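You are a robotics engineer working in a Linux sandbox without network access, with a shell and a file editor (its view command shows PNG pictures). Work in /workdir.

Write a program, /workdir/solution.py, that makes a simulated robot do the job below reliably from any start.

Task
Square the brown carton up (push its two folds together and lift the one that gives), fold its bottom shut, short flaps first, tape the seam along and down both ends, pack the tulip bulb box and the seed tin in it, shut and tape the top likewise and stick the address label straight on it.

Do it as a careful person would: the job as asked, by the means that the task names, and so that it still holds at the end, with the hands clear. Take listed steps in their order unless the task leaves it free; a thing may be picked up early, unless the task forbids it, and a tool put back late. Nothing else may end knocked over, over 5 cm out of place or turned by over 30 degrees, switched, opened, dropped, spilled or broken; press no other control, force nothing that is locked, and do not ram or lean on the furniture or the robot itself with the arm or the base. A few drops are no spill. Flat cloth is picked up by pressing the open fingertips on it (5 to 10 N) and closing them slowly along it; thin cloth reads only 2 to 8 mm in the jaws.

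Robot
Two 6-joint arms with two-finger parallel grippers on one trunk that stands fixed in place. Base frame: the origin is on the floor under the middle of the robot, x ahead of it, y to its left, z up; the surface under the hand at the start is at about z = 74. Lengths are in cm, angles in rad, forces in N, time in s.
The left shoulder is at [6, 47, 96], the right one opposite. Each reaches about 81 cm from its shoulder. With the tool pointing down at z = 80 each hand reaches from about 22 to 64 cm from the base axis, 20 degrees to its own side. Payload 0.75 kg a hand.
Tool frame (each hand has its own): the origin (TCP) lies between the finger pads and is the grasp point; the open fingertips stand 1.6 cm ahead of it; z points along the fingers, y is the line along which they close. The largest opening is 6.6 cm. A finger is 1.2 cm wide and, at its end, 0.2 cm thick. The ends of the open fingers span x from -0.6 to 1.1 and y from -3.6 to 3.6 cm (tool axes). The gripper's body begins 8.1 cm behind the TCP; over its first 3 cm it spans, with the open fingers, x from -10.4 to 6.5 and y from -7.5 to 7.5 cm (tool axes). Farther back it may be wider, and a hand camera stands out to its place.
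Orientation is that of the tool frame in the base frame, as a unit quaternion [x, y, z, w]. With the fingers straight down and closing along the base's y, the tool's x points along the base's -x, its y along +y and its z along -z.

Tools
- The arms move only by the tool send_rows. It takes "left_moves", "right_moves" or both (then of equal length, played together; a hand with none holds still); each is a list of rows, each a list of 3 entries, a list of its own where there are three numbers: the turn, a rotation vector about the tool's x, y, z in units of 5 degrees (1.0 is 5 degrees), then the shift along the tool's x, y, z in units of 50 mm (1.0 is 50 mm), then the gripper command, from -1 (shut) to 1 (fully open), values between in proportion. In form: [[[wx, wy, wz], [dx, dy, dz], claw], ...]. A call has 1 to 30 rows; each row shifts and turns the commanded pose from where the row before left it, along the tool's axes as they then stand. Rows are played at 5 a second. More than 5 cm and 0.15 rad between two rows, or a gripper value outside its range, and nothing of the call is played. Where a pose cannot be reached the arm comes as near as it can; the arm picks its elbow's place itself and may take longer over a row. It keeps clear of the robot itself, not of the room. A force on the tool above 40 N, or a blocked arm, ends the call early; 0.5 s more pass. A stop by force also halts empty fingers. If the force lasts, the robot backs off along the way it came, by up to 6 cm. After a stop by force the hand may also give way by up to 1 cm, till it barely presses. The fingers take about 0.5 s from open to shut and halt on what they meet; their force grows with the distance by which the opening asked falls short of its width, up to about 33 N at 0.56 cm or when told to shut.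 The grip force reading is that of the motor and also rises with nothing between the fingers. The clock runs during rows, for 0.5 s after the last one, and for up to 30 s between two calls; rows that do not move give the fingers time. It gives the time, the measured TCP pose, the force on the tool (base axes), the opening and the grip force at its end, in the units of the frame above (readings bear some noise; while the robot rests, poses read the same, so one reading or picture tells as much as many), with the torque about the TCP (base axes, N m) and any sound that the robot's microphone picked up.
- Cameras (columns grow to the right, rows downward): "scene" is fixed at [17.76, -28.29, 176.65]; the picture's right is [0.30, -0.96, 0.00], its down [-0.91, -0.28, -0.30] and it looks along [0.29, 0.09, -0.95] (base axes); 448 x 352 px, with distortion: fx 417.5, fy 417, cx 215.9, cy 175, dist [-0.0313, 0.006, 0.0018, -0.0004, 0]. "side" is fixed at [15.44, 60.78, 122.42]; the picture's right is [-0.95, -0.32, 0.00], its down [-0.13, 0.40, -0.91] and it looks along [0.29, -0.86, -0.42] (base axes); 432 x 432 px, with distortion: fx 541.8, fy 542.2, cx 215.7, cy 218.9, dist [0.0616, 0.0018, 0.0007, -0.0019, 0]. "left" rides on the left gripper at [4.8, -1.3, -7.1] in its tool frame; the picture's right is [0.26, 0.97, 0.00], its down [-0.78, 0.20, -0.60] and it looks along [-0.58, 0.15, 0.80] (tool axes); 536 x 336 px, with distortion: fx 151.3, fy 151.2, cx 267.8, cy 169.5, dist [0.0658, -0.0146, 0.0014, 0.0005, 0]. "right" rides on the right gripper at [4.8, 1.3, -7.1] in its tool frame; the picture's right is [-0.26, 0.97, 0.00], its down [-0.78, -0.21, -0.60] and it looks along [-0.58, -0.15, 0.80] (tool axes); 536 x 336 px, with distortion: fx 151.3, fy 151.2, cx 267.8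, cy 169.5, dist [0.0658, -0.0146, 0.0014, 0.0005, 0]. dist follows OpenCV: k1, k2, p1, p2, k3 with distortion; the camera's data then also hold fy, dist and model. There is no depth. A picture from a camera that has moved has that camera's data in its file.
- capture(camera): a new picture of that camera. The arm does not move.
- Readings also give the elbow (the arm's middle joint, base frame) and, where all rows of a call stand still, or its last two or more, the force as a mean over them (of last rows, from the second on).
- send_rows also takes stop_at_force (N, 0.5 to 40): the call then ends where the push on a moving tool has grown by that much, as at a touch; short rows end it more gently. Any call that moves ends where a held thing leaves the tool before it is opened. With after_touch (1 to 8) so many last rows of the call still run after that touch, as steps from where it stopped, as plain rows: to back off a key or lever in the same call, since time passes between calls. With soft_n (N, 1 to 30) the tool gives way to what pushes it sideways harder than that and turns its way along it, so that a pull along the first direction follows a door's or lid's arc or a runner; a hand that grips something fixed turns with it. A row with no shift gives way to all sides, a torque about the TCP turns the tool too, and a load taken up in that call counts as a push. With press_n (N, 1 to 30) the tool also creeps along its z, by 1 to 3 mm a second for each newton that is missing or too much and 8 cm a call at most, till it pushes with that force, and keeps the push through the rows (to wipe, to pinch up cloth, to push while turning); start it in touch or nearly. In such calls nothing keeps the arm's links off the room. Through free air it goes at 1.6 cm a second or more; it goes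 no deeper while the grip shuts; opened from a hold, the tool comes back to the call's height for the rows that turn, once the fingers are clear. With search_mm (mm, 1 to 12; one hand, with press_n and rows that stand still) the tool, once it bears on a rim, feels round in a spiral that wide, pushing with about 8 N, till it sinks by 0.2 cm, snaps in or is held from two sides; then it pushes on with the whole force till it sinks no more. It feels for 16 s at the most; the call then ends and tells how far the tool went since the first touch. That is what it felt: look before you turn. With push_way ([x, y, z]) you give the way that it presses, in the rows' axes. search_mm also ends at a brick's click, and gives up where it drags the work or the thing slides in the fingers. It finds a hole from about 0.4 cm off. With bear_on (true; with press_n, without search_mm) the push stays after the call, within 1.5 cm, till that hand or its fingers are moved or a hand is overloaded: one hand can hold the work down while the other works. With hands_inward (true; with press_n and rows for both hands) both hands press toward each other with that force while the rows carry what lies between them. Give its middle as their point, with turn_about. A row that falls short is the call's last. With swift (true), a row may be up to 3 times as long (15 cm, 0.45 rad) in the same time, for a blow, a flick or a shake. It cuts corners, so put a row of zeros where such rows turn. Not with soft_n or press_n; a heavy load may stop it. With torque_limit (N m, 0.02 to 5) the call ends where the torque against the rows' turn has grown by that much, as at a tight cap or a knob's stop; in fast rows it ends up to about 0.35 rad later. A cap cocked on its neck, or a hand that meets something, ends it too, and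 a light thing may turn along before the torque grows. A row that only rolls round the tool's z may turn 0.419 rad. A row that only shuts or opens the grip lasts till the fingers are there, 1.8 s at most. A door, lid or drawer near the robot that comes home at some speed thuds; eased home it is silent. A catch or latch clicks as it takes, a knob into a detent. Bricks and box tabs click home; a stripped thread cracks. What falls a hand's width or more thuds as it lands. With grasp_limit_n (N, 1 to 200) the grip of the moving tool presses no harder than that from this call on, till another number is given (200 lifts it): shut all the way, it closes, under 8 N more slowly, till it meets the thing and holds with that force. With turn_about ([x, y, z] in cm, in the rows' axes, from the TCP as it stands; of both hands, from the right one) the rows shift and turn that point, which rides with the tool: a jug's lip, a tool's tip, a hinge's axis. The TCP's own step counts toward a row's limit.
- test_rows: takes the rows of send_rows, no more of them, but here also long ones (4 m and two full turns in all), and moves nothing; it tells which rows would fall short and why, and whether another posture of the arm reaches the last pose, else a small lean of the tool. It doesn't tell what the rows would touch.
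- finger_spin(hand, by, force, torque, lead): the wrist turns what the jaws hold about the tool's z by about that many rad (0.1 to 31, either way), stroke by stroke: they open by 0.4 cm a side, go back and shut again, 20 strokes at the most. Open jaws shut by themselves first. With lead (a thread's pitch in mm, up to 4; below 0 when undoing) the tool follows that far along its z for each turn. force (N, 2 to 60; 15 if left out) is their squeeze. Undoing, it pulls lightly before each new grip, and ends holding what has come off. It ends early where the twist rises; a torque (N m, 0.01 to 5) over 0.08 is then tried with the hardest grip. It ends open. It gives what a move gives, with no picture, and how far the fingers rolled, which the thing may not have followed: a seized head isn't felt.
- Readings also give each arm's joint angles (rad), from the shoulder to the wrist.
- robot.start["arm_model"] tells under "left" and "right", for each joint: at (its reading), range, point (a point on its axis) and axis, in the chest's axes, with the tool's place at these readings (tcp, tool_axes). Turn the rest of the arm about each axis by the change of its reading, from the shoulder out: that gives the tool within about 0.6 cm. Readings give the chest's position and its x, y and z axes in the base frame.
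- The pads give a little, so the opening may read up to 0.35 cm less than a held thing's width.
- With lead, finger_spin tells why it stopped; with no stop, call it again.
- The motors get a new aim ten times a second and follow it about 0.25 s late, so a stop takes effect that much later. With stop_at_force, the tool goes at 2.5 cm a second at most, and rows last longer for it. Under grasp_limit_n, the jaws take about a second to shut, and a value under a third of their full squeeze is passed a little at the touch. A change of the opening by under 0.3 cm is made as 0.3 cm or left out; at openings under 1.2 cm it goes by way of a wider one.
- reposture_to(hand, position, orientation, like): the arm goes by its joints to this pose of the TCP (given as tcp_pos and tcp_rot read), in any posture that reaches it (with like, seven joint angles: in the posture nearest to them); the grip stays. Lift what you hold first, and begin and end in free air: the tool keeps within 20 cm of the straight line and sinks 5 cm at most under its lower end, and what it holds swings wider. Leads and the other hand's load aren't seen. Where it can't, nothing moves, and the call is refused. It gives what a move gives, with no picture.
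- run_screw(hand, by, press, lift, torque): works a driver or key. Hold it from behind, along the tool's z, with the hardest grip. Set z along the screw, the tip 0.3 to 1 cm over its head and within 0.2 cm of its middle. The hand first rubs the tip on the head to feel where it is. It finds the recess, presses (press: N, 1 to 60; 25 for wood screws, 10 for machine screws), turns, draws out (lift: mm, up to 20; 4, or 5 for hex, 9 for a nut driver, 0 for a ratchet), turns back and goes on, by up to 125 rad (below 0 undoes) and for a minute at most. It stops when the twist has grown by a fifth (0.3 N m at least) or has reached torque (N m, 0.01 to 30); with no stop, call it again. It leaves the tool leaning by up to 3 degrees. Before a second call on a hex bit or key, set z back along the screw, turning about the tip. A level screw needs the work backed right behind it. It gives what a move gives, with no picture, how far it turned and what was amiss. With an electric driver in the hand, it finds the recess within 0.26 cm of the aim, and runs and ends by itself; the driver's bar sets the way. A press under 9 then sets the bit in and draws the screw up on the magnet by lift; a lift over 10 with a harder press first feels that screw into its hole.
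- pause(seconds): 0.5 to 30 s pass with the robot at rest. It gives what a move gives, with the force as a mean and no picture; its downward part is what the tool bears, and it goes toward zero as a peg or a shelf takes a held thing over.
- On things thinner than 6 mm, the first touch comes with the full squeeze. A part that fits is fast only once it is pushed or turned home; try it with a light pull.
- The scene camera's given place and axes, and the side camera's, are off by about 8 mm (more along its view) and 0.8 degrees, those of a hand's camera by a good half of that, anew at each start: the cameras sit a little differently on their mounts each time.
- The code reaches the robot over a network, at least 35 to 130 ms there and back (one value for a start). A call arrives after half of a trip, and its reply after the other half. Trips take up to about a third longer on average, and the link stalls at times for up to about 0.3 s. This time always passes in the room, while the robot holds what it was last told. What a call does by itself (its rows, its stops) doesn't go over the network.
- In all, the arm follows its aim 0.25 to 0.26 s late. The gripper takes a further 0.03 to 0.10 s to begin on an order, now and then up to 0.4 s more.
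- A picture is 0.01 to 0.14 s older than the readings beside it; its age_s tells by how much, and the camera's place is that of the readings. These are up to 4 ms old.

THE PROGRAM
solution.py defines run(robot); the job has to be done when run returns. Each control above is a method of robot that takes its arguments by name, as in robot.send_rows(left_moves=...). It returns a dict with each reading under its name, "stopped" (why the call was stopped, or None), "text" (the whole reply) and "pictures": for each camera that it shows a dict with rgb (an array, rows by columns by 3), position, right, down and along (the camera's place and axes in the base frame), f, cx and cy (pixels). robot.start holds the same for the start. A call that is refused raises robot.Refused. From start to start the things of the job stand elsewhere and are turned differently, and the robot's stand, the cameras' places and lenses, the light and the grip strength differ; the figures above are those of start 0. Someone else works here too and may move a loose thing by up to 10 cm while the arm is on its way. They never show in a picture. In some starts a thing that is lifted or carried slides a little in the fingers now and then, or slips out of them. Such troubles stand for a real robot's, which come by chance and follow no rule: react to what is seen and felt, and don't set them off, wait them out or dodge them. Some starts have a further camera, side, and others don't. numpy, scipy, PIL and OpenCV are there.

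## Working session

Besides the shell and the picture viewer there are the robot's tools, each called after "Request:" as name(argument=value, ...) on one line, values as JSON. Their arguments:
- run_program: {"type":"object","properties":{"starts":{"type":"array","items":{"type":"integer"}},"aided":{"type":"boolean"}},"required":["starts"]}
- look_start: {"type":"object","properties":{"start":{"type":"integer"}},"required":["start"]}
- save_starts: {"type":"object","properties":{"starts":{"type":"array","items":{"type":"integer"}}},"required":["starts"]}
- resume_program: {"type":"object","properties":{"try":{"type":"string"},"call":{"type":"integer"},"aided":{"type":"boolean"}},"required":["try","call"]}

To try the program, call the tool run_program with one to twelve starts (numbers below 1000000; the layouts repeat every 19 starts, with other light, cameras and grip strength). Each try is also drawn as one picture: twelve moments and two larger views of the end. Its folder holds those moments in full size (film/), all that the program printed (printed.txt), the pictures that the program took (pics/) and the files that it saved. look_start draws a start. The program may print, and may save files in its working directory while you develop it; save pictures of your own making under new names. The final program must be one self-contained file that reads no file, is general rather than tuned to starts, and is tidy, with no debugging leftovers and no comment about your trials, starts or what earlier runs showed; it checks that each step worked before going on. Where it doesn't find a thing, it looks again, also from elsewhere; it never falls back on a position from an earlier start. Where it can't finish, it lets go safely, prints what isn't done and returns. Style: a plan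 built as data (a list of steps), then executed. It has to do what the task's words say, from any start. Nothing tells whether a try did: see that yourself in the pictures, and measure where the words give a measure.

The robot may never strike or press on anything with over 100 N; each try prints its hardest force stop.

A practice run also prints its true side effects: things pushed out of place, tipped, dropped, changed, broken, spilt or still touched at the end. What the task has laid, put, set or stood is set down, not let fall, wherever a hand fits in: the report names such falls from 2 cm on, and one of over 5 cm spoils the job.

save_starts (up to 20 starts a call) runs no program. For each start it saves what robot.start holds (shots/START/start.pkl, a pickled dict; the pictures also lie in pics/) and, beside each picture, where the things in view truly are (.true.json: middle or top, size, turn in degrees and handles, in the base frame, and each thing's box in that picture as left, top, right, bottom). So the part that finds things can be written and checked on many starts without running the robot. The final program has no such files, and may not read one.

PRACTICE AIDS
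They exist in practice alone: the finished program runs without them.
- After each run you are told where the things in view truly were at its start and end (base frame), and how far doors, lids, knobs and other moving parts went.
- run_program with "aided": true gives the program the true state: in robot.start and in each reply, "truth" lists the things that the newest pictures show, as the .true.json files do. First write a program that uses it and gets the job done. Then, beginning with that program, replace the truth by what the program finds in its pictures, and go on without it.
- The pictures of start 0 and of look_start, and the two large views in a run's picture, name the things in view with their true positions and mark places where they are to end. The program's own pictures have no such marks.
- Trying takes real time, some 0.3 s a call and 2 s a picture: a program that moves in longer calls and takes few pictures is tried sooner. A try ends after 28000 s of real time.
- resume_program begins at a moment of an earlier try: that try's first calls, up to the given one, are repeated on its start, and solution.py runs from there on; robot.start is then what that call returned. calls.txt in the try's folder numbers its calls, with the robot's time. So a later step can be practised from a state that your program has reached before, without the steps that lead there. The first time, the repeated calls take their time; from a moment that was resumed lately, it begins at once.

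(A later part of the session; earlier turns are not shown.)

View /workdir/v/a.png

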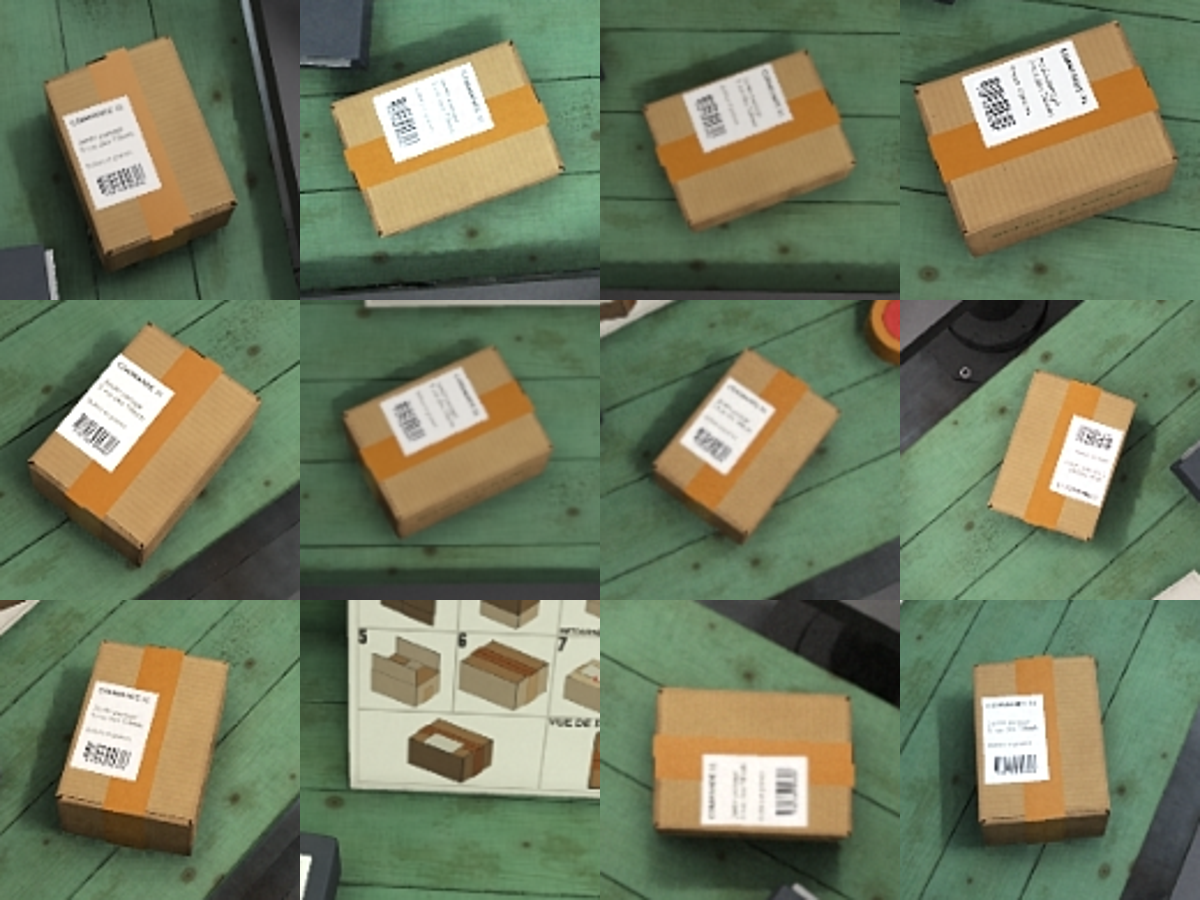

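View /workdir/v/bottoms.png

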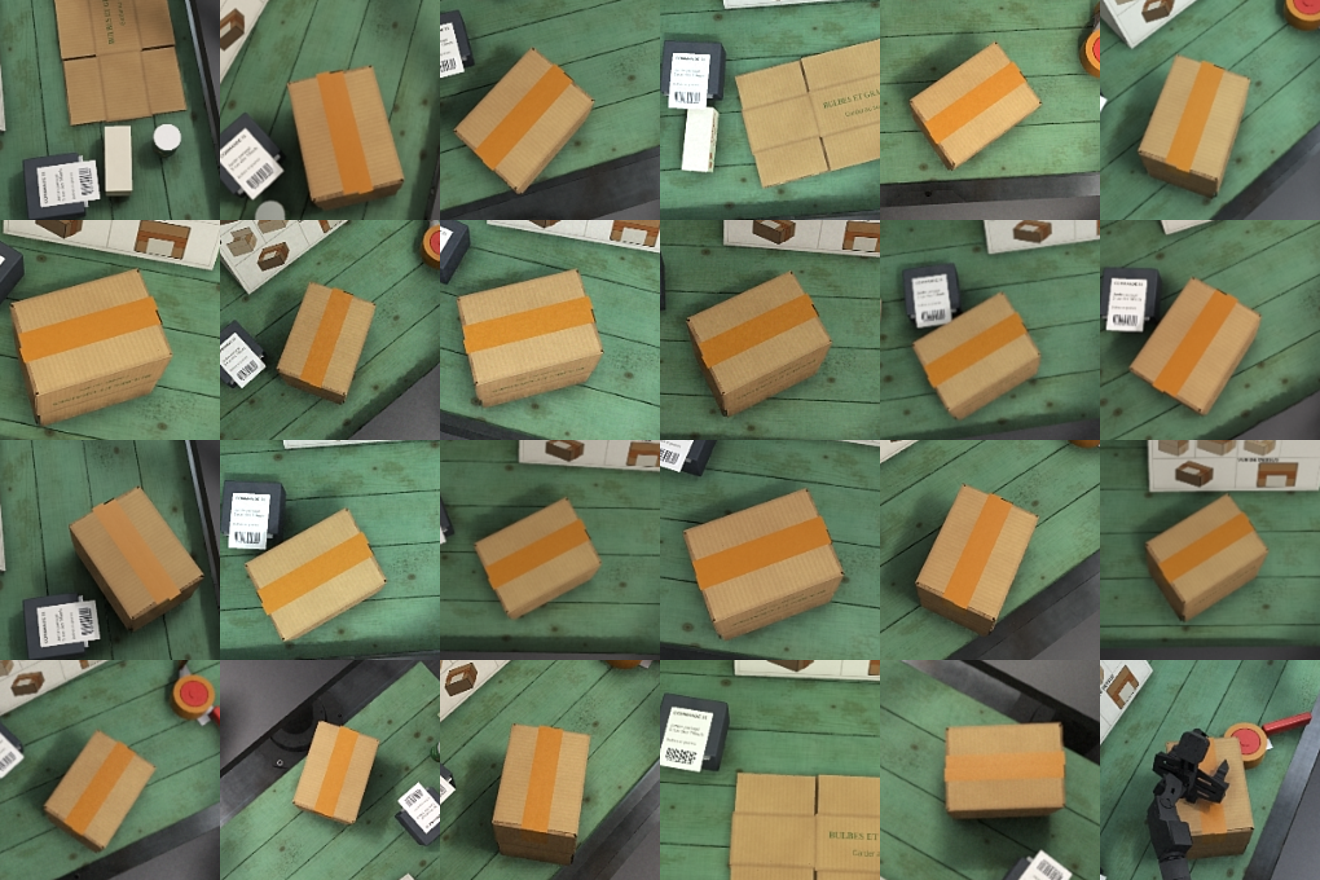

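Request:
run_program(starts=[420,423,424,425,426,427,428,429,430,431,432,433])

```text
start 420: the program ran to its end; ended at 1085 s after 653 calls; force stops 0; side effects: none; picture: runs/173_start420/film.png
truly, at the start (base frame, cm): brown carton middle [38.5, -20.2, 74.2], turned -79.0 degrees; tulip bulb box middle [35.2, -0.4, 77.5], turned 172.0 degrees; brown carton inside top [34.1, -21.0, 81.8], turned -79.0 degrees; seed tin middle [40.1, 13.6, 77.7], turned 23.0 degrees; address label middle [47.0, 0.7, 81.5], turned -97.0 degrees; label feeder middle [49.6, 0.4, 77.7], turned -97.0 degrees; brown carton back wall middle [41.2, -34.9, 75.1], turned to 178.0 degrees (shut 90.0, open 0.0); brown carton left wall middle [38.0, -17.2, 74.8], turned to 2.0 degrees (shut 90.0, open 0.0); brown carton front bottom flap middle [29.8, -21.8, 74.2], turned to 0.0 degrees (shut 90.0, open 0.0); brown carton left bottom flap middle [29.6, -18.8, 74.8], turned to 0.0 degrees (shut 90.0, open 0.0); brown carton back bottom flap middle [32.5, -36.6, 75.1], turned to 0.0 degrees (shut 90.0, open 0.0); brown carton front top flap middle [47.2, -18.6, 74.2], turned to 0.0 degrees (shut 90.0, open 0.0); brown carton left top flap middle [46.3, -15.7, 74.8], turned to 0.0 degrees (shut 90.0, open 0.0); brown carton back top flap middle [50.0, -33.3, 75.1], turned to 0.0 degrees (shut 90.0, open 0.0); brown carton right bottom flap middle [33.4, -39.5, 74.4], turned to -0.0 degrees (shut 90.0, open 0.0); red tape gun middle [39.4, -52.8, 76.9], turned -2.0 degrees
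truly, at the end (base frame, cm): brown carton middle [39.9, -12.0, 79.2], turned -68.0 degrees; tulip bulb box middle [33.4, -14.8, 77.8], turned -160.0 degrees; brown carton inside top [32.8, -14.9, 74.8], turned -68.0 degrees; seed tin middle [32.2, -8.9, 78.5], turned 140.0 degrees; address label middle [35.5, -13.4, 84.5], turned -157.0 degrees; red tape gun middle [39.7, -53.0, 76.9], turned 0.0 degrees
truly, parts that move: brown carton back wall turns from 90 (shut) to 0 (open) degrees: 178 at the start, 45 to 178 on the way, 91.8 at the end; brown carton left wall turns from 90 (shut) to 0 (open) degrees: 2 at the start, 2 to 135 on the way, 88.2 at the end; brown carton front bottom flap turns from 90 (shut) to 0 (open) degrees: 0 at the start, -8.1 to 90.3 on the way, 90 at the end; brown carton left bottom flap turns from 90 (shut) to 0 (open) degrees: 0 at the start, 0 to 94.4 on the way, 89.7 at the end; brown carton back bottom flap turns from 90 (shut) to 0 (open) degrees: 0 at the start, -11.4 to 90.4 on the way, 90 at the end; brown carton front top flap turns from 90 (shut) to 0 (open) degrees: 0 at the start, 0 to 90.3 on the way, 90.2 at the end; brown carton left top flap turns from 90 (shut) to 0 (open) degrees: 0 at the start, -1.5 to 94.7 on the way, 89.9 at the end; brown carton back top flap turns from 90 (shut) to 0 (open) degrees: 0 at the start, -0.4 to 90.3 on the way, 90.2 at the end
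Trouble with 'slide the flat carton to where there is room': the flat carton did not come along
The carton is packed, taped and labelled.

start 423: the program ran to its end; ended at 1128 s after 677 calls; force stops 0; side effects: none; picture: runs/173_start423/film.png
truly, at the start (base frame, cm): brown carton middle [38.9, -20.7, 74.2], turned -83.0 degrees; tulip bulb box middle [37.7, 1.1, 77.5], turned -22.0 degrees; brown carton inside top [34.5, -21.3, 81.8], turned -83.0 degrees; seed tin middle [34.9, 12.7, 77.7], turned 31.0 degrees; address label middle [59.1, 3.6, 81.5], turned -65.0 degrees; brown carton left wall middle [38.5, -17.7, 74.8], turned to 2.0 degrees (shut 90.0, open 0.0); brown carton back wall middle [40.6, -35.6, 75.1], turned to 178.0 degrees (shut 90.0, open 0.0); brown carton left top flap middle [47.0, -16.8, 74.8], turned to 0.0 degrees (shut 90.0, open 0.0); brown carton front top flap middle [47.7, -19.7, 74.2], turned to 0.0 degrees (shut 90.0, open 0.0); brown carton left bottom flap middle [30.1, -18.7, 74.8], turned to 0.0 degrees (shut 90.0, open 0.0); brown carton front bottom flap middle [30.1, -21.8, 74.2], turned to 0.0 degrees (shut 90.0, open 0.0); brown carton back top flap middle [49.5, -34.6, 75.1], turned to 0.0 degrees (shut 90.0, open 0.0); brown carton back bottom flap middle [31.8, -36.7, 75.1], turned to 0.0 degrees (shut 90.0, open 0.0); brown carton right wall middle [41.0, -38.6, 74.4], turned to 2.0 degrees (shut 90.0, open 0.0); brown carton right bottom flap middle [32.6, -39.6, 74.4], turned to -0.0 degrees (shut 90.0, open 0.0); label feeder middle [61.5, 4.7, 77.7], turned -65.0 degrees
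truly, at the end (base frame, cm): tulip bulb box middle [44.2, -19.0, 77.8], turned 24.0 degrees; brown carton inside top [44.2, -18.8, 74.8], turned -64.0 degrees; seed tin middle [43.3, -13.1, 78.5], turned 139.0 degrees; address label middle [47.1, -17.2, 84.5], turned -152.0 degrees; red tape gun middle [42.5, -56.7, 76.9], turned 13.0 degrees
truly, parts that move: brown carton left wall turns from 90 (shut) to 0 (open) degrees: 2 at the start, 2 to 135 on the way, 88.6 at the end; brown carton back wall turns from 90 (shut) to 0 (open) degrees: 178 at the start, 45 to 178 on the way, 91.4 at the end; brown carton left top flap turns from 90 (shut) to 0 (open) degrees: 0 at the start, -1.7 to 97.3 on the way, 89.9 at the end; brown carton front top flap turns from 90 (shut) to 0 (open) degrees: 0 at the start, 0 to 90.3 on the way, 90.2 at the end; brown carton left bottom flap turns from 90 (shut) to 0 (open) degrees: 0 at the start, 0 to 93.1 on the way, 89.7 at the end; brown carton front bottom flap turns from 90 (shut) to 0 (open) degrees: 0 at the start, 0 to 90.3 on the way, 90 at the end; brown carton back top flap turns from 90 (shut) to 0 (open) degrees: 0 at the start, -1.1 to 90.3 on the way, 90.1 at the end; brown carton back bottom flap turns from 90 (shut) to 0 (open) degrees: 0 at the start, -6.8 to 90.3 on the way, 90 at the end
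Trouble with 'take the tape gun again': stopped in row 8 (right hand): the held thing left the tool; the commanded pose is now the measured one
The carton is packed, taped and labelled.

start 424: the program ran to its end; ended at 1092 s after 649 calls; force stops 0; side effects: none; picture: runs/173_start424/film.png
truly, at the start (base frame, cm): brown carton middle [36.5, -21.0, 74.2], turned -82.0 degrees; tulip bulb box middle [28.7, 4.3, 77.5], turned -4.0 degrees; brown carton inside top [32.1, -21.6, 81.8], turned -82.0 degrees; seed tin middle [24.1, 14.9, 77.7], turned 22.0 degrees; address label middle [47.0, 12.0, 81.5], turned -66.0 degrees; label feeder middle [49.3, 13.1, 77.7], turned -66.0 degrees; brown carton left wall middle [36.1, -18.0, 74.8], turned to 2.0 degrees (shut 90.0, open 0.0); brown carton left bottom flap middle [27.7, -19.2, 74.8], turned to 0.0 degrees (shut 90.0, open 0.0); brown carton front bottom flap middle [27.7, -22.2, 74.2], turned to 0.0 degrees (shut 90.0, open 0.0); brown carton left top flap middle [44.5, -16.8, 74.8], turned to 0.0 degrees (shut 90.0, open 0.0); brown carton front top flap middle [45.3, -19.7, 74.2], turned to 0.0 degrees (shut 90.0, open 0.0); brown carton back wall middle [38.6, -35.8, 75.1], turned to 178.0 degrees (shut 90.0, open 0.0); brown carton back bottom flap middle [29.8, -37.0, 75.1], turned to 0.0 degrees (shut 90.0, open 0.0); brown carton back top flap middle [47.4, -34.6, 75.1], turned to 0.0 degrees (shut 90.0, open 0.0); brown carton right wall middle [39.0, -38.8, 74.4], turned to 2.0 degrees (shut 90.0, open 0.0); brown carton right bottom flap middle [30.6, -40.0, 74.4], turned to -0.0 degrees (shut 90.0, open 0.0)
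truly, at the end (base frame, cm): brown carton middle [45.4, -7.4, 79.2], turned -64.0 degrees; tulip bulb box middle [38.6, -11.0, 77.8], turned 24.0 degrees; brown carton inside top [38.5, -10.8, 74.8], turned -64.0 degrees; seed tin middle [37.4, -5.7, 78.5], turned 101.0 degrees; address label middle [41.5, -9.5, 84.5], turned -153.0 degrees; red tape gun middle [37.6, -54.8, 76.9], turned -2.0 degrees
truly, parts that move: brown carton left wall turns from 90 (shut) to 0 (open) degrees: 2 at the start, 2 to 135 on the way, 88.5 at the end; brown carton left bottom flap turns from 90 (shut) to 0 (open) degrees: 0 at the start, 0 to 99.2 on the way, 89.7 at the end; brown carton front bottom flap turns from 90 (shut) to 0 (open) degrees: 0 at the start, -0.3 to 90.3 on the way, 90 at the end; brown carton left top flap turns from 90 (shut) to 0 (open) degrees: 0 at the start, -1.4 to 99.2 on the way, 90 at the end; brown carton front top flap turns from 90 (shut) to 0 (open) degrees: 0 at the start, -0.4 to 90.4 on the way, 90.3 at the end; brown carton back wall turns from 90 (shut) to 0 (open) degrees: 178 at the start, 45 to 178 on the way, 91.5 at the end; brown carton back bottom flap turns from 90 (shut) to 0 (open) degrees: 0 at the start, -10.9 to 90.3 on the way, 90 at the end; brown carton back top flap turns from 90 (shut) to 0 (open) degrees: 0 at the start, -1.8 to 90.3 on the way, 90.2 at the end
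The carton is packed, taped and labelled.

start 425: the program ran to its end; ended at 1101 s after 684 calls; force stops 1, the hardest at 40 N; side effects: none; picture: runs/173_start425/film.png
truly, at the start (base frame, cm): brown carton middle [35.8, -10.6, 74.2], turned -88.0 degrees; tulip bulb box middle [29.3, 10.2, 77.5], turned 1.0 degrees; brown carton inside top [31.4, -10.7, 81.8], turned -88.0 degrees; seed tin middle [27.2, 18.5, 77.7], turned -98.0 degrees; address label middle [48.2, 11.5, 81.5], turned -112.0 degrees; brown carton left bottom flap middle [27.2, -7.9, 74.8], turned to 0.0 degrees (shut 90.0, open 0.0); brown carton front bottom flap middle [26.9, -10.9, 74.2], turned to 0.0 degrees (shut 90.0, open 0.0); label feeder middle [50.6, 10.5, 77.7], turned -112.0 degrees; brown carton left wall middle [35.7, -7.6, 74.8], turned to 2.0 degrees (shut 90.0, open 0.0); brown carton back bottom flap middle [27.5, -25.9, 75.1], turned to 0.0 degrees (shut 90.0, open 0.0); brown carton back wall middle [36.4, -25.6, 75.1], turned to 178.0 degrees (shut 90.0, open 0.0); brown carton left top flap middle [44.2, -7.2, 74.8], turned to 0.0 degrees (shut 90.0, open 0.0); brown carton front top flap middle [44.7, -10.2, 74.2], turned to 0.0 degrees (shut 90.0, open 0.0); brown carton back top flap middle [45.3, -25.2, 75.1], turned to 0.0 degrees (shut 90.0, open 0.0)
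truly, at the end (base frame, cm): brown carton middle [45.9, -6.4, 79.2], turned -62.0 degrees; tulip bulb box middle [39.5, -9.8, 77.8], turned 27.0 degrees; brown carton inside top [39.1, -10.0, 74.8], turned -62.0 degrees; seed tin middle [38.0, -4.5, 78.5], turned -28.0 degrees; address label middle [41.7, -8.5, 84.5], turned -152.0 degrees; red tape gun middle [35.7, -48.9, 76.9], turned 19.0 degrees
truly, parts that move: brown carton left bottom flap turns from 90 (shut) to 0 (open) degrees: 0 at the start, 0 to 95.2 on the way, 89.7 at the end; brown carton front bottom flap turns from 90 (shut) to 0 (open) degrees: 0 at the start, -1.5 to 90.3 on the way, 90 at the end; brown carton left wall turns from 90 (shut) to 0 (open) degrees: 2 at the start, 2 to 135 on the way, 88.6 at the end; brown carton back bottom flap turns from 90 (shut) to 0 (open) degrees: 0 at the start, -10.8 to 90.4 on the way, 90 at the end; brown carton back wall turns from 90 (shut) to 0 (open) degrees: 178 at the start, 45 to 178 on the way, 91.4 at the end; brown carton left top flap turns from 90 (shut) to 0 (open) degrees: 0 at the start, -1.5 to 95.6 on the way, 89.9 at the end; brown carton front top flap turns from 90 (shut) to 0 (open) degrees: 0 at the start, 0 to 90.3 on the way, 90.3 at the end; brown carton back top flap turns from 90 (shut) to 0 (open) degrees: 0 at the start, -0.9 to 90.3 on the way, 90.2 at the end
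Trouble with 'push the folds together and lift one': stopped in row 4 (right hand): the force on the tool passed its limit at 40 N (the readings are from after the stop); the commanded pose is now the measured one
The carton is packed, taped and labelled.

start 426: the program ran to its end; ended at 1078 s after 634 calls; force stops 0; side effects: none; picture: runs/173_start426/film.png
truly, at the start (base frame, cm): brown carton middle [38.8, -20.0, 74.2], turned -81.0 degrees; tulip bulb box middle [27.4, 3.6, 77.5], turned -33.0 degrees; brown carton inside top [34.4, -20.7, 81.8], turned -81.0 degrees; seed tin middle [31.5, 17.3, 77.7], turned -39.0 degrees; address label middle [48.3, 6.1, 81.5], turned -85.0 degrees; brown carton left wall middle [38.4, -17.1, 74.8], turned to 2.0 degrees (shut 90.0, open 0.0); brown carton left bottom flap middle [30.0, -18.3, 74.8], turned to 0.0 degrees (shut 90.0, open 0.0); brown carton front bottom flap middle [30.1, -21.4, 74.2], turned to 0.0 degrees (shut 90.0, open 0.0); brown carton left top flap middle [46.8, -15.8, 74.8], turned to 0.0 degrees (shut 90.0, open 0.0); brown carton back wall middle [41.1, -34.9, 75.1], turned to 178.0 degrees (shut 90.0, open 0.0); brown carton back bottom flap middle [32.3, -36.2, 75.1], turned to 0.0 degrees (shut 90.0, open 0.0); brown carton front top flap middle [47.6, -18.7, 74.2], turned to 0.0 degrees (shut 90.0, open 0.0); label feeder middle [50.9, 6.3, 77.7], turned -85.0 degrees; brown carton right bottom flap middle [33.1, -39.1, 74.4], turned to -0.0 degrees (shut 90.0, open 0.0); brown carton back top flap middle [49.9, -33.5, 75.1], turned to 0.0 degrees (shut 90.0, open 0.0); red tape gun middle [37.5, -54.9, 76.9], turned -2.0 degrees
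truly, at the end (base frame, cm): brown carton middle [43.3, -7.9, 79.2], turned -68.0 degrees; tulip bulb box middle [36.1, -10.8, 78.0], turned 17.0 degrees; brown carton inside top [36.2, -10.7, 74.8], turned -68.0 degrees; seed tin middle [35.2, -4.7, 78.5], turned 66.0 degrees; address label middle [39.2, -9.2, 84.5], turned -157.0 degrees; red tape gun middle [37.5, -54.4, 76.9], turned -3.0 degrees
truly, parts that move: brown carton left wall turns from 90 (shut) to 0 (open) degrees: 2 at the start, 2 to 135 on the way, 89.1 at the end; brown carton left bottom flap turns from 90 (shut) to 0 (open) degrees: 0 at the start, 0 to 96.6 on the way, 89.7 at the end; brown carton front bottom flap turns from 90 (shut) to 0 (open) degrees: 0 at the start, 0 to 90.3 on the way, 90 at the end; brown carton left top flap turns from 90 (shut) to 0 (open) degrees: 0 at the start, -3.9 to 97.3 on the way, 90 at the end; brown carton back wall turns from 90 (shut) to 0 (open) degrees: 178 at the start, 45 to 178 on the way, 90.9 at the end; brown carton back bottom flap turns from 90 (shut) to 0 (open) degrees: 0 at the start, -6.7 to 90.5 on the way, 90 at the end; brown carton front top flap turns from 90 (shut) to 0 (open) degrees: 0 at the start, 0 to 90.3 on the way, 90.3 at the end; brown carton right bottom flap turns from 90 (shut) to 0 (open) degrees: -0 at the start, -0 to 131.7 on the way, 89.7 at the end
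Trouble with 'take the tape gun': stopped in row 5 (right hand): the held thing left the tool; the commanded pose is now the measured one
The carton is packed, taped and labelled.

start 427: the program ran to its end; ended at 1052 s after 644 calls; force stops 0; side effects: none; picture: runs/173_start427/film.png
truly, at the start (base frame, cm): brown carton middle [37.6, -13.2, 74.2], turned -85.0 degrees; tulip bulb box middle [34.9, 6.6, 77.5], turned 53.0 degrees; brown carton inside top [33.2, -13.6, 81.8], turned -85.0 degrees; seed tin middle [35.6, 21.8, 77.7], turned -147.0 degrees; address label middle [51.4, 12.9, 81.5], turned -100.0 degrees; brown carton left bottom flap middle [28.9, -11.0, 74.8], turned to 0.0 degrees (shut 90.0, open 0.0); brown carton front bottom flap middle [28.8, -14.0, 74.2], turned to 0.0 degrees (shut 90.0, open 0.0); brown carton left wall middle [37.3, -10.2, 74.8], turned to 2.0 degrees (shut 90.0, open 0.0); label feeder middle [53.9, 12.5, 77.7], turned -100.0 degrees; brown carton back bottom flap middle [30.1, -29.0, 75.1], turned to 0.0 degrees (shut 90.0, open 0.0); brown carton back wall middle [39.0, -28.2, 75.1], turned to 178.0 degrees (shut 90.0, open 0.0); brown carton left top flap middle [45.8, -9.5, 74.8], turned to 0.0 degrees (shut 90.0, open 0.0); brown carton right bottom flap middle [30.8, -31.9, 74.4], turned to -0.0 degrees (shut 90.0, open 0.0); brown carton front top flap middle [46.5, -12.4, 74.2], turned to 0.0 degrees (shut 90.0, open 0.0); brown carton right wall middle [39.2, -31.2, 74.4], turned to 2.0 degrees (shut 90.0, open 0.0); brown carton back top flap middle [47.8, -27.4, 75.1], turned to 0.0 degrees (shut 90.0, open 0.0)
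truly, at the end (base frame, cm): brown carton middle [46.2, -6.8, 79.2], turned -62.0 degrees; tulip bulb box middle [39.8, -10.5, 77.8], turned 26.0 degrees; brown carton inside top [39.5, -10.4, 74.8], turned -62.0 degrees; seed tin middle [38.1, -4.8, 78.5], turned -33.0 degrees; address label middle [42.5, -8.6, 84.5], turned -151.0 degrees
truly, parts that move: brown carton left bottom flap turns from 90 (shut) to 0 (open) degrees: 0 at the start, 0 to 100.9 on the way, 89.7 at the end; brown carton front bottom flap turns from 90 (shut) to 0 (open) degrees: 0 at the start, 0 to 90.3 on the way, 90 at the end; brown carton left wall turns from 90 (shut) to 0 (open) degrees: 2 at the start, 2 to 135 on the way, 88.4 at the end; brown carton back bottom flap turns from 90 (shut) to 0 (open) degrees: 0 at the start, -7.1 to 90.5 on the way, 90 at the end; brown carton back wall turns from 90 (shut) to 0 (open) degrees: 178 at the start, 45 to 178 on the way, 91.6 at the end; brown carton left top flap turns from 90 (shut) to 0 (open) degrees: 0 at the start, -3 to 98.7 on the way, 89.9 at the end; brown carton right bottom flap turns from 90 (shut) to 0 (open) degrees: -0 at the start, -0 to 132.4 on the way, 89.7 at the end; brown carton front top flap turns from 90 (shut) to 0 (open) degrees: 0 at the start, -0.1 to 90.3 on the way, 90.3 at the end
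Trouble with 'stand the seed tin out of the way': the seed tin has been moved
The carton is packed, taped and labelled.

start 428: the program ran to its end; ended at 1258 s after 759 calls; force stops 0; side effects: none; picture: runs/173_start428/film.png
truly, at the start (base frame, cm): brown carton middle [30.9, -13.8, 74.2], turned -74.0 degrees; tulip bulb box middle [30.0, 10.5, 77.5], turned 23.0 degrees; brown carton inside top [26.6, -15.1, 81.8], turned -74.0 degrees; seed tin middle [35.3, 21.9, 77.7], turned -112.0 degrees; address label middle [49.9, 14.2, 81.5], turned -83.0 degrees; brown carton left wall middle [30.1, -10.9, 74.8], turned to 2.0 degrees (shut 90.0, open 0.0); brown carton left bottom flap middle [21.9, -13.3, 74.8], turned to 0.0 degrees (shut 90.0, open 0.0); brown carton left top flap middle [38.3, -8.6, 74.8], turned to 0.0 degrees (shut 90.0, open 0.0); brown carton front bottom flap middle [22.4, -16.3, 74.2], turned to 0.0 degrees (shut 90.0, open 0.0); brown carton front top flap middle [39.5, -11.4, 74.2], turned to 0.0 degrees (shut 90.0, open 0.0); brown carton back wall middle [35.0, -28.3, 75.1], turned to 178.0 degrees (shut 90.0, open 0.0); brown carton back bottom flap middle [26.5, -30.7, 75.1], turned to 0.0 degrees (shut 90.0, open 0.0); brown carton back top flap middle [43.6, -25.8, 75.1], turned to 0.0 degrees (shut 90.0, open 0.0); label feeder middle [52.5, 14.5, 77.7], turned -83.0 degrees
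truly, at the end (base frame, cm): brown carton middle [46.8, -6.1, 79.2], turned -62.0 degrees; tulip bulb box middle [40.3, -9.6, 77.8], turned 28.0 degrees; brown carton inside top [40.0, -9.7, 74.8], turned -62.0 degrees; seed tin middle [38.7, -3.8, 78.5], turned -5.0 degrees; address label middle [42.8, -8.1, 84.5], turned -152.0 degrees; red tape gun middle [40.3, -49.4, 76.9], turned 11.0 degrees
truly, parts that move: brown carton left wall turns from 90 (shut) to 0 (open) degrees: 2 at the start, 2 to 135 on the way, 88.3 at the end; brown carton left bottom flap turns from 90 (shut) to 0 (open) degrees: 0 at the start, 0 to 97.4 on the way, 89.7 at the end; brown carton left top flap turns from 90 (shut) to 0 (open) degrees: 0 at the start, -2.5 to 97.5 on the way, 89.9 at the end; brown carton front bottom flap turns from 90 (shut) to 0 (open) degrees: 0 at the start, 0 to 90.3 on the way, 90 at the end; brown carton front top flap turns from 90 (shut) to 0 (open) degrees: 0 at the start, -0.1 to 90.5 on the way, 90.2 at the end; brown carton back wall turns from 90 (shut) to 0 (open) degrees: 178 at the start, 45 to 178 on the way, 91.7 at the end; brown carton back bottom flap turns from 90 (shut) to 0 (open) degrees: 0 at the start, -6.9 to 90.4 on the way, 90 at the end; brown carton back top flap turns from 90 (shut) to 0 (open) degrees: 0 at the start, -0.2 to 90.3 on the way, 90.2 at the end
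Trouble with 'tape the bottom': the tape has snapped
The carton is packed, taped and labelled.

start 429: the program ran to its end; ended at 1168 s after 673 calls; force stops 0; side effects: none; picture: runs/173_start429/film.png
truly, at the start (base frame, cm): brown carton middle [35.0, -27.0, 74.2], turned -90.0 degrees; tulip bulb box middle [38.7, -7.2, 77.5], turned -97.0 degrees; brown carton inside top [30.5, -27.0, 81.8], turned -90.0 degrees; seed tin middle [28.4, -9.9, 77.7], turned 46.0 degrees; address label middle [49.0, -3.5, 81.5], turned -90.0 degrees; label feeder middle [51.6, -3.5, 77.7], turned -90.0 degrees; brown carton back top flap middle [43.9, -42.0, 75.1], turned to 0.0 degrees (shut 90.0, open 0.0); brown carton back wall middle [35.0, -42.0, 75.1], turned to 178.0 degrees (shut 90.0, open 0.0); brown carton right top flap middle [43.5, -45.0, 74.4], turned to -0.0 degrees (shut 90.0, open 0.0); brown carton right wall middle [35.0, -45.0, 74.4], turned to 2.0 degrees (shut 90.0, open 0.0); brown carton left wall middle [35.0, -24.0, 74.8], turned to 2.0 degrees (shut 90.0, open 0.0); brown carton back bottom flap middle [26.1, -42.0, 75.1], turned to 0.0 degrees (shut 90.0, open 0.0); brown carton left top flap middle [43.5, -24.0, 74.8], turned to 0.0 degrees (shut 90.0, open 0.0); brown carton left bottom flap middle [26.5, -24.0, 74.8], turned to 0.0 degrees (shut 90.0, open 0.0); brown carton right bottom flap middle [26.5, -45.0, 74.4], turned to -0.0 degrees (shut 90.0, open 0.0); brown carton front top flap middle [43.9, -27.0, 74.2], turned to 0.0 degrees (shut 90.0, open 0.0)
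truly, at the end (base frame, cm): brown carton middle [43.7, -18.7, 79.2], turned -75.0 degrees; tulip bulb box middle [36.4, -20.9, 77.8], turned 13.0 degrees; brown carton inside top [36.3, -20.7, 74.8], turned -75.0 degrees; seed tin middle [36.5, -14.8, 78.5], turned 150.0 degrees; address label middle [39.3, -20.1, 84.5], turned -166.0 degrees; red tape gun middle [38.7, -65.2, 76.9], turned 11.0 degrees; brown carton right top flap middle [38.0, -27.6, 83.9], turned to 89.9 degrees (shut 90.0, open 0.0)
truly, parts that move: brown carton back top flap turns from 90 (shut) to 0 (open) degrees: 0 at the start, -0.2 to 90.3 on the way, 90.2 at the end; brown carton back wall turns from 90 (shut) to 0 (open) degrees: 178 at the start, 45 to 178 on the way, 91.8 at the end; brown carton right top flap turns from 90 (shut) to 0 (open) degrees: -0 at the start, -0 to 133.3 on the way, 89.9 at the end; brown carton right wall turns from 90 (shut) to 0 (open) degrees: 2 at the start, 2 to 135 on the way, 88.2 at the end; brown carton left wall turns from 90 (shut) to 0 (open) degrees: 2 at the start, 2 to 135 on the way, 88.2 at the end; brown carton back bottom flap turns from 90 (shut) to 0 (open) degrees: 0 at the start, -9.5 to 90.4 on the way, 90 at the end; brown carton left top flap turns from 90 (shut) to 0 (open) degrees: 0 at the start, -2.3 to 98.3 on the way, 89.9 at the end; brown carton left bottom flap turns from 90 (shut) to 0 (open) degrees: 0 at the start, 0 to 95 on the way, 89.7 at the end
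The carton is packed, taped and labelled.

start 430: the program ran to its end; ended at 1070 s after 649 calls; force stops 0; side effects: none; picture: runs/173_start430/film.png
truly, at the start (base frame, cm): brown carton middle [45.9, -5.9, 74.2], turned -100.0 degrees; tulip bulb box middle [26.7, 6.6, 77.5], turned -68.0 degrees; brown carton inside top [41.6, -5.1, 81.8], turned -100.0 degrees; seed tin middle [24.9, 21.4, 77.7], turned -17.0 degrees; address label middle [45.7, 14.2, 81.5], turned -67.0 degrees; brown carton front bottom flap middle [37.2, -4.4, 74.2], turned to 0.0 degrees (shut 90.0, open 0.0); brown carton left bottom flap middle [38.1, -1.5, 74.8], turned to 0.0 degrees (shut 90.0, open 0.0); brown carton back bottom flap middle [34.6, -19.1, 75.1], turned to 0.0 degrees (shut 90.0, open 0.0); brown carton left wall middle [46.5, -2.9, 74.8], turned to 2.0 degrees (shut 90.0, open 0.0); brown carton right bottom flap middle [34.5, -22.2, 74.4], turned to -0.0 degrees (shut 90.0, open 0.0); brown carton back wall middle [43.4, -20.7, 75.1], turned to 178.0 degrees (shut 90.0, open 0.0); brown carton left top flap middle [54.8, -4.4, 74.8], turned to 0.0 degrees (shut 90.0, open 0.0); brown carton front top flap middle [54.7, -7.4, 74.2], turned to 0.0 degrees (shut 90.0, open 0.0); brown carton back top flap middle [52.2, -22.2, 75.1], turned to 0.0 degrees (shut 90.0, open 0.0); label feeder middle [48.0, 15.3, 77.7], turned -67.0 degrees
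truly, at the end (base frame, cm): brown carton middle [43.3, -8.5, 79.2], turned -67.0 degrees; tulip bulb box middle [35.8, -11.3, 78.0], turned 18.0 degrees; brown carton inside top [36.3, -11.4, 74.8], turned -67.0 degrees; seed tin middle [35.4, -5.3, 78.5], turned 61.0 degrees; address label middle [39.4, -10.5, 84.5], turned -157.0 degrees; red tape gun middle [42.3, -58.7, 76.9], turned 18.0 degrees
truly, parts that move: brown carton front bottom flap turns from 90 (shut) to 0 (open) degrees: 0 at the start, 0 to 90.3 on the way, 90 at the end; brown carton left bottom flap turns from 90 (shut) to 0 (open) degrees: 0 at the start, 0 to 94.9 on the way, 89.7 at the end; brown carton back bottom flap turns from 90 (shut) to 0 (open) degrees: 0 at the start, -7.4 to 90.5 on the way, 90 at the end; brown carton left wall turns from 90 (shut) to 0 (open) degrees: 2 at the start, 2 to 135 on the way, 89.1 at the end; brown carton right bottom flap turns from 90 (shut) to 0 (open) degrees: -0 at the start, -0 to 132.4 on the way, 89.7 at the end; brown carton back wall turns from 90 (shut) to 0 (open) degrees: 178 at the start, 45 to 178 on the way, 90.9 at the end; brown carton left top flap turns from 90 (shut) to 0 (open) degrees: 0 at the start, -3.8 to 97.7 on the way, 90 at the end; brown carton front top flap turns from 90 (shut) to 0 (open) degrees: 0 at the start, -1.2 to 90.5 on the way, 90.3 at the end
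The carton is packed, taped and labelled.

start 431: the program ran to its end; ended at 1134 s after 684 calls; force stops 0; side effects: none; picture: runs/173_start431/film.png
truly, at the start (base frame, cm): brown carton middle [30.0, -22.0, 74.2], turned -90.0 degrees; tulip bulb box middle [24.3, -0.1, 77.5], turned -107.0 degrees; brown carton inside top [25.5, -22.0, 81.8], turned -90.0 degrees; seed tin middle [35.9, 10.0, 77.7], turned -171.0 degrees; address label middle [44.0, 1.5, 81.5], turned -90.0 degrees; label feeder middle [46.6, 1.5, 77.7], turned -90.0 degrees; brown carton back top flap middle [38.9, -37.0, 75.1], turned to 0.0 degrees (shut 90.0, open 0.0); leaflet middle [65.9, -33.5, 87.3], turned -90.0 degrees; brown carton right top flap middle [38.5, -40.0, 74.4], turned to -0.0 degrees (shut 90.0, open 0.0); brown carton back wall middle [30.0, -37.0, 75.1], turned to 178.0 degrees (shut 90.0, open 0.0); brown carton front top flap middle [38.9, -22.0, 74.2], turned to 0.0 degrees (shut 90.0, open 0.0); brown carton right wall middle [30.0, -40.0, 74.4], turned to 2.0 degrees (shut 90.0, open 0.0); brown carton left top flap middle [38.5, -19.0, 74.8], turned to 0.0 degrees (shut 90.0, open 0.0); brown carton left wall middle [30.0, -19.0, 74.8], turned to 2.0 degrees (shut 90.0, open 0.0); brown carton left bottom flap middle [21.5, -19.0, 74.8], turned to 0.0 degrees (shut 90.0, open 0.0); red tape gun middle [33.9, -60.1, 76.9], turned 10.0 degrees
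truly, at the end (base frame, cm): brown carton middle [38.3, -11.8, 79.2], turned -79.0 degrees; tulip bulb box middle [30.6, -13.1, 77.8], turned 11.0 degrees; brown carton inside top [30.7, -13.3, 74.8], turned -79.0 degrees; seed tin middle [31.1, -7.3, 78.5], turned -75.0 degrees; address label middle [34.3, -12.6, 84.5], turned -168.0 degrees; red tape gun middle [33.4, -60.3, 76.9], turned 11.0 degrees
truly, parts that move: brown carton back top flap turns from 90 (shut) to 0 (open) degrees: 0 at the start, -1.9 to 90.3 on the way, 90.2 at the end; brown carton right top flap turns from 90 (shut) to 0 (open) degrees: -0 at the start, -0 to 132.2 on the way, 89.9 at the end; brown carton back wall turns from 90 (shut) to 0 (open) degrees: 178 at the start, 45 to 178 on the way, 90.9 at the end; brown carton front top flap turns from 90 (shut) to 0 (open) degrees: 0 at the start, 0 to 90.4 on the way, 90.3 at the end; brown carton right wall turns from 90 (shut) to 0 (open) degrees: 2 at the start, 2 to 135 on the way, 89.1 at the end; brown carton left top flap turns from 90 (shut) to 0 (open) degrees: 0 at the start, -2.5 to 96.6 on the way, 89.9 at the end; brown carton left wall turns from 90 (shut) to 0 (open) degrees: 2 at the start, 2 to 135 on the way, 89.1 at the end; brown carton left bottom flap turns from 90 (shut) to 0 (open) degrees: 0 at the start, 0 to 97.9 on the way, 89.7 at the end
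Trouble with 'slide the flat carton to where there is room': the flat carton did not come along
The carton is packed, taped and labelled.

start 432: the program ran to its end; ended at 1119 s after 690 calls; force stops 0; side effects: none; picture: runs/173_start432/film.png
truly, at the start (base frame, cm): brown carton middle [37.4, -27.1, 74.2], turned -61.0 degrees; tulip bulb box middle [37.4, -5.8, 77.5], turned 174.0 degrees; brown carton inside top [33.5, -29.3, 81.8], turned -61.0 degrees; seed tin middle [35.1, 8.0, 77.7], turned -84.0 degrees; address label middle [53.0, -3.2, 81.5], turned -120.0 degrees; brown carton left bottom flap middle [28.5, -28.6, 74.8], turned to 0.0 degrees (shut 90.0, open 0.0); brown carton front bottom flap middle [29.6, -31.4, 74.2], turned to 0.0 degrees (shut 90.0, open 0.0); brown carton back bottom flap middle [36.8, -44.5, 75.1], turned to 0.0 degrees (shut 90.0, open 0.0); brown carton left wall middle [35.9, -24.5, 74.8], turned to 2.0 degrees (shut 90.0, open 0.0); brown carton back wall middle [44.6, -40.3, 75.1], turned to 178.0 degrees (shut 90.0, open 0.0); brown carton right bottom flap middle [38.6, -47.0, 74.4], turned to -0.0 degrees (shut 90.0, open 0.0); brown carton left top flap middle [43.4, -20.4, 74.8], turned to 0.0 degrees (shut 90.0, open 0.0); brown carton right wall middle [46.0, -42.9, 74.4], turned to 2.0 degrees (shut 90.0, open 0.0); label feeder middle [55.2, -4.5, 77.7], turned -120.0 degrees; brown carton front top flap middle [45.2, -22.9, 74.2], turned to 0.0 degrees (shut 90.0, open 0.0); brown carton back top flap middle [52.4, -36.0, 75.1], turned to 0.0 degrees (shut 90.0, open 0.0)
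truly, at the end (base frame, cm): brown carton middle [42.6, -8.3, 79.2], turned -68.0 degrees; tulip bulb box middle [35.1, -11.5, 78.0], turned -162.0 degrees; brown carton inside top [35.5, -11.2, 74.8], turned -68.0 degrees; seed tin middle [34.7, -5.6, 78.5], turned 75.0 degrees; address label middle [38.7, -10.1, 84.5], turned -157.0 degrees; red tape gun middle [40.3, -66.6, 76.9], turned 34.0 degrees
truly, parts that move: brown carton left bottom flap turns from 90 (shut) to 0 (open) degrees: 0 at the start, 0 to 99.4 on the way, 89.7 at the end; brown carton front bottom flap turns from 90 (shut) to 0 (open) degrees: 0 at the start, -1.5 to 90.3 on the way, 90 at the end; brown carton back bottom flap turns from 90 (shut) to 0 (open) degrees: 0 at the start, -11 to 90.4 on the way, 90 at the end; brown carton left wall turns from 90 (shut) to 0 (open) degrees: 2 at the start, 2 to 135 on the way, 88.1 at the end; brown carton back wall turns from 90 (shut) to 0 (open) degrees: 178 at the start, 45 to 178 on the way, 91.9 at the end; brown carton right bottom flap turns from 90 (shut) to 0 (open) degrees: -0 at the start, -0 to 134.8 on the way, 89.7 at the end; brown carton left top flap turns from 90 (shut) to 0 (open) degrees: 0 at the start, -3.1 to 98.5 on the way, 90 at the end; brown carton right wall turns from 90 (shut) to 0 (open) degrees: 2 at the start, 2 to 135 on the way, 88.1 at the end
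Trouble with 'stand the tulip bulb box out of the way': stopped in row 5 (left hand): the held thing left the tool; the commanded pose is now the measured one
Trouble with 'slide the flat carton to where there is room': the flat carton did not come along
The carton is packed, taped and labelled.

start 433: the program ran to its end; ended at 1123 s after 672 calls; force stops 0; side effects: none; picture: runs/173_start433/film.png
truly, at the start (base frame, cm): tulip bulb box middle [43.5, 11.7, 77.5], turned 92.0 degrees; brown carton inside top [37.6, -9.8, 81.8], turned -109.0 degrees; seed tin middle [30.1, 19.5, 77.7], turned -98.0 degrees; address label middle [59.4, 8.2, 81.5], turned -101.0 degrees; brown carton back wall middle [37.0, -25.4, 75.1], turned to 178.0 degrees (shut 90.0, open 0.0); brown carton back top flap middle [45.4, -28.3, 75.1], turned to 0.0 degrees (shut 90.0, open 0.0); brown carton right wall middle [36.0, -28.3, 74.4], turned to 2.0 degrees (shut 90.0, open 0.0); brown carton right top flap middle [44.0, -31.0, 74.4], turned to -0.0 degrees (shut 90.0, open 0.0); brown carton back bottom flap middle [28.6, -22.5, 75.1], turned to 0.0 degrees (shut 90.0, open 0.0); brown carton front top flap middle [50.2, -14.1, 74.2], turned to 0.0 degrees (shut 90.0, open 0.0); brown carton left wall middle [42.8, -8.4, 74.8], turned to 2.0 degrees (shut 90.0, open 0.0); brown carton right bottom flap middle [27.9, -25.5, 74.4], turned to -0.0 degrees (shut 90.0, open 0.0); brown carton left top flap middle [50.8, -11.2, 74.8], turned to 0.0 degrees (shut 90.0, open 0.0); brown carton front bottom flap middle [33.4, -8.4, 74.2], turned to 0.0 degrees (shut 90.0, open 0.0); brown carton left bottom flap middle [34.8, -5.6, 74.8], turned to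 0.0 degrees (shut 90.0, open 0.0); red tape gun middle [44.5, -49.0, 76.9], turned -6.0 degrees
truly, at the end (base frame, cm): brown carton middle [46.4, -7.1, 79.2], turned -63.0 degrees; tulip bulb box middle [40.0, -10.5, 77.8], turned -155.0 degrees; brown carton inside top [39.6, -10.5, 74.8], turned -63.0 degrees; seed tin middle [38.3, -4.9, 78.5], turned 17.0 degrees; address label middle [42.3, -8.9, 84.5], turned -153.0 degrees; red tape gun middle [44.8, -50.4, 76.9], turned 0.0 degrees
truly, parts that move: brown carton back wall turns from 90 (shut) to 0 (open) degrees: 178 at the start, 45 to 178 on the way, 91.6 at the end; brown carton back top flap turns from 90 (shut) to 0 (open) degrees: 0 at the start, -2 to 90.3 on the way, 90.2 at the end; brown carton right wall turns from 90 (shut) to 0 (open) degrees: 2 at the start, 2 to 135 on the way, 88.4 at the end; brown carton right top flap turns from 90 (shut) to 0 (open) degrees: -0 at the start, -0 to 131.3 on the way, 90 at the end; brown carton back bottom flap turns from 90 (shut) to 0 (open) degrees: 0 at the start, -6.6 to 90.4 on the way, 90 at the end; brown carton front top flap turns from 90 (shut) to 0 (open) degrees: 0 at the start, 0 to 90.3 on the way, 90.3 at the end; brown carton left wall turns from 90 (shut) to 0 (open) degrees: 2 at the start, 2 to 135 on the way, 88.4 at the end; brown carton right bottom flap turns from 90 (shut) to 0 (open) degrees: -0 at the start, -0 to 130.7 on the way, 89.7 at the end
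Trouble with 'pack the tulip bulb box': stopped in row 5 (left hand): the held thing left the tool; the commanded pose is now the measured one
The carton is packed, taped and labelled.
```

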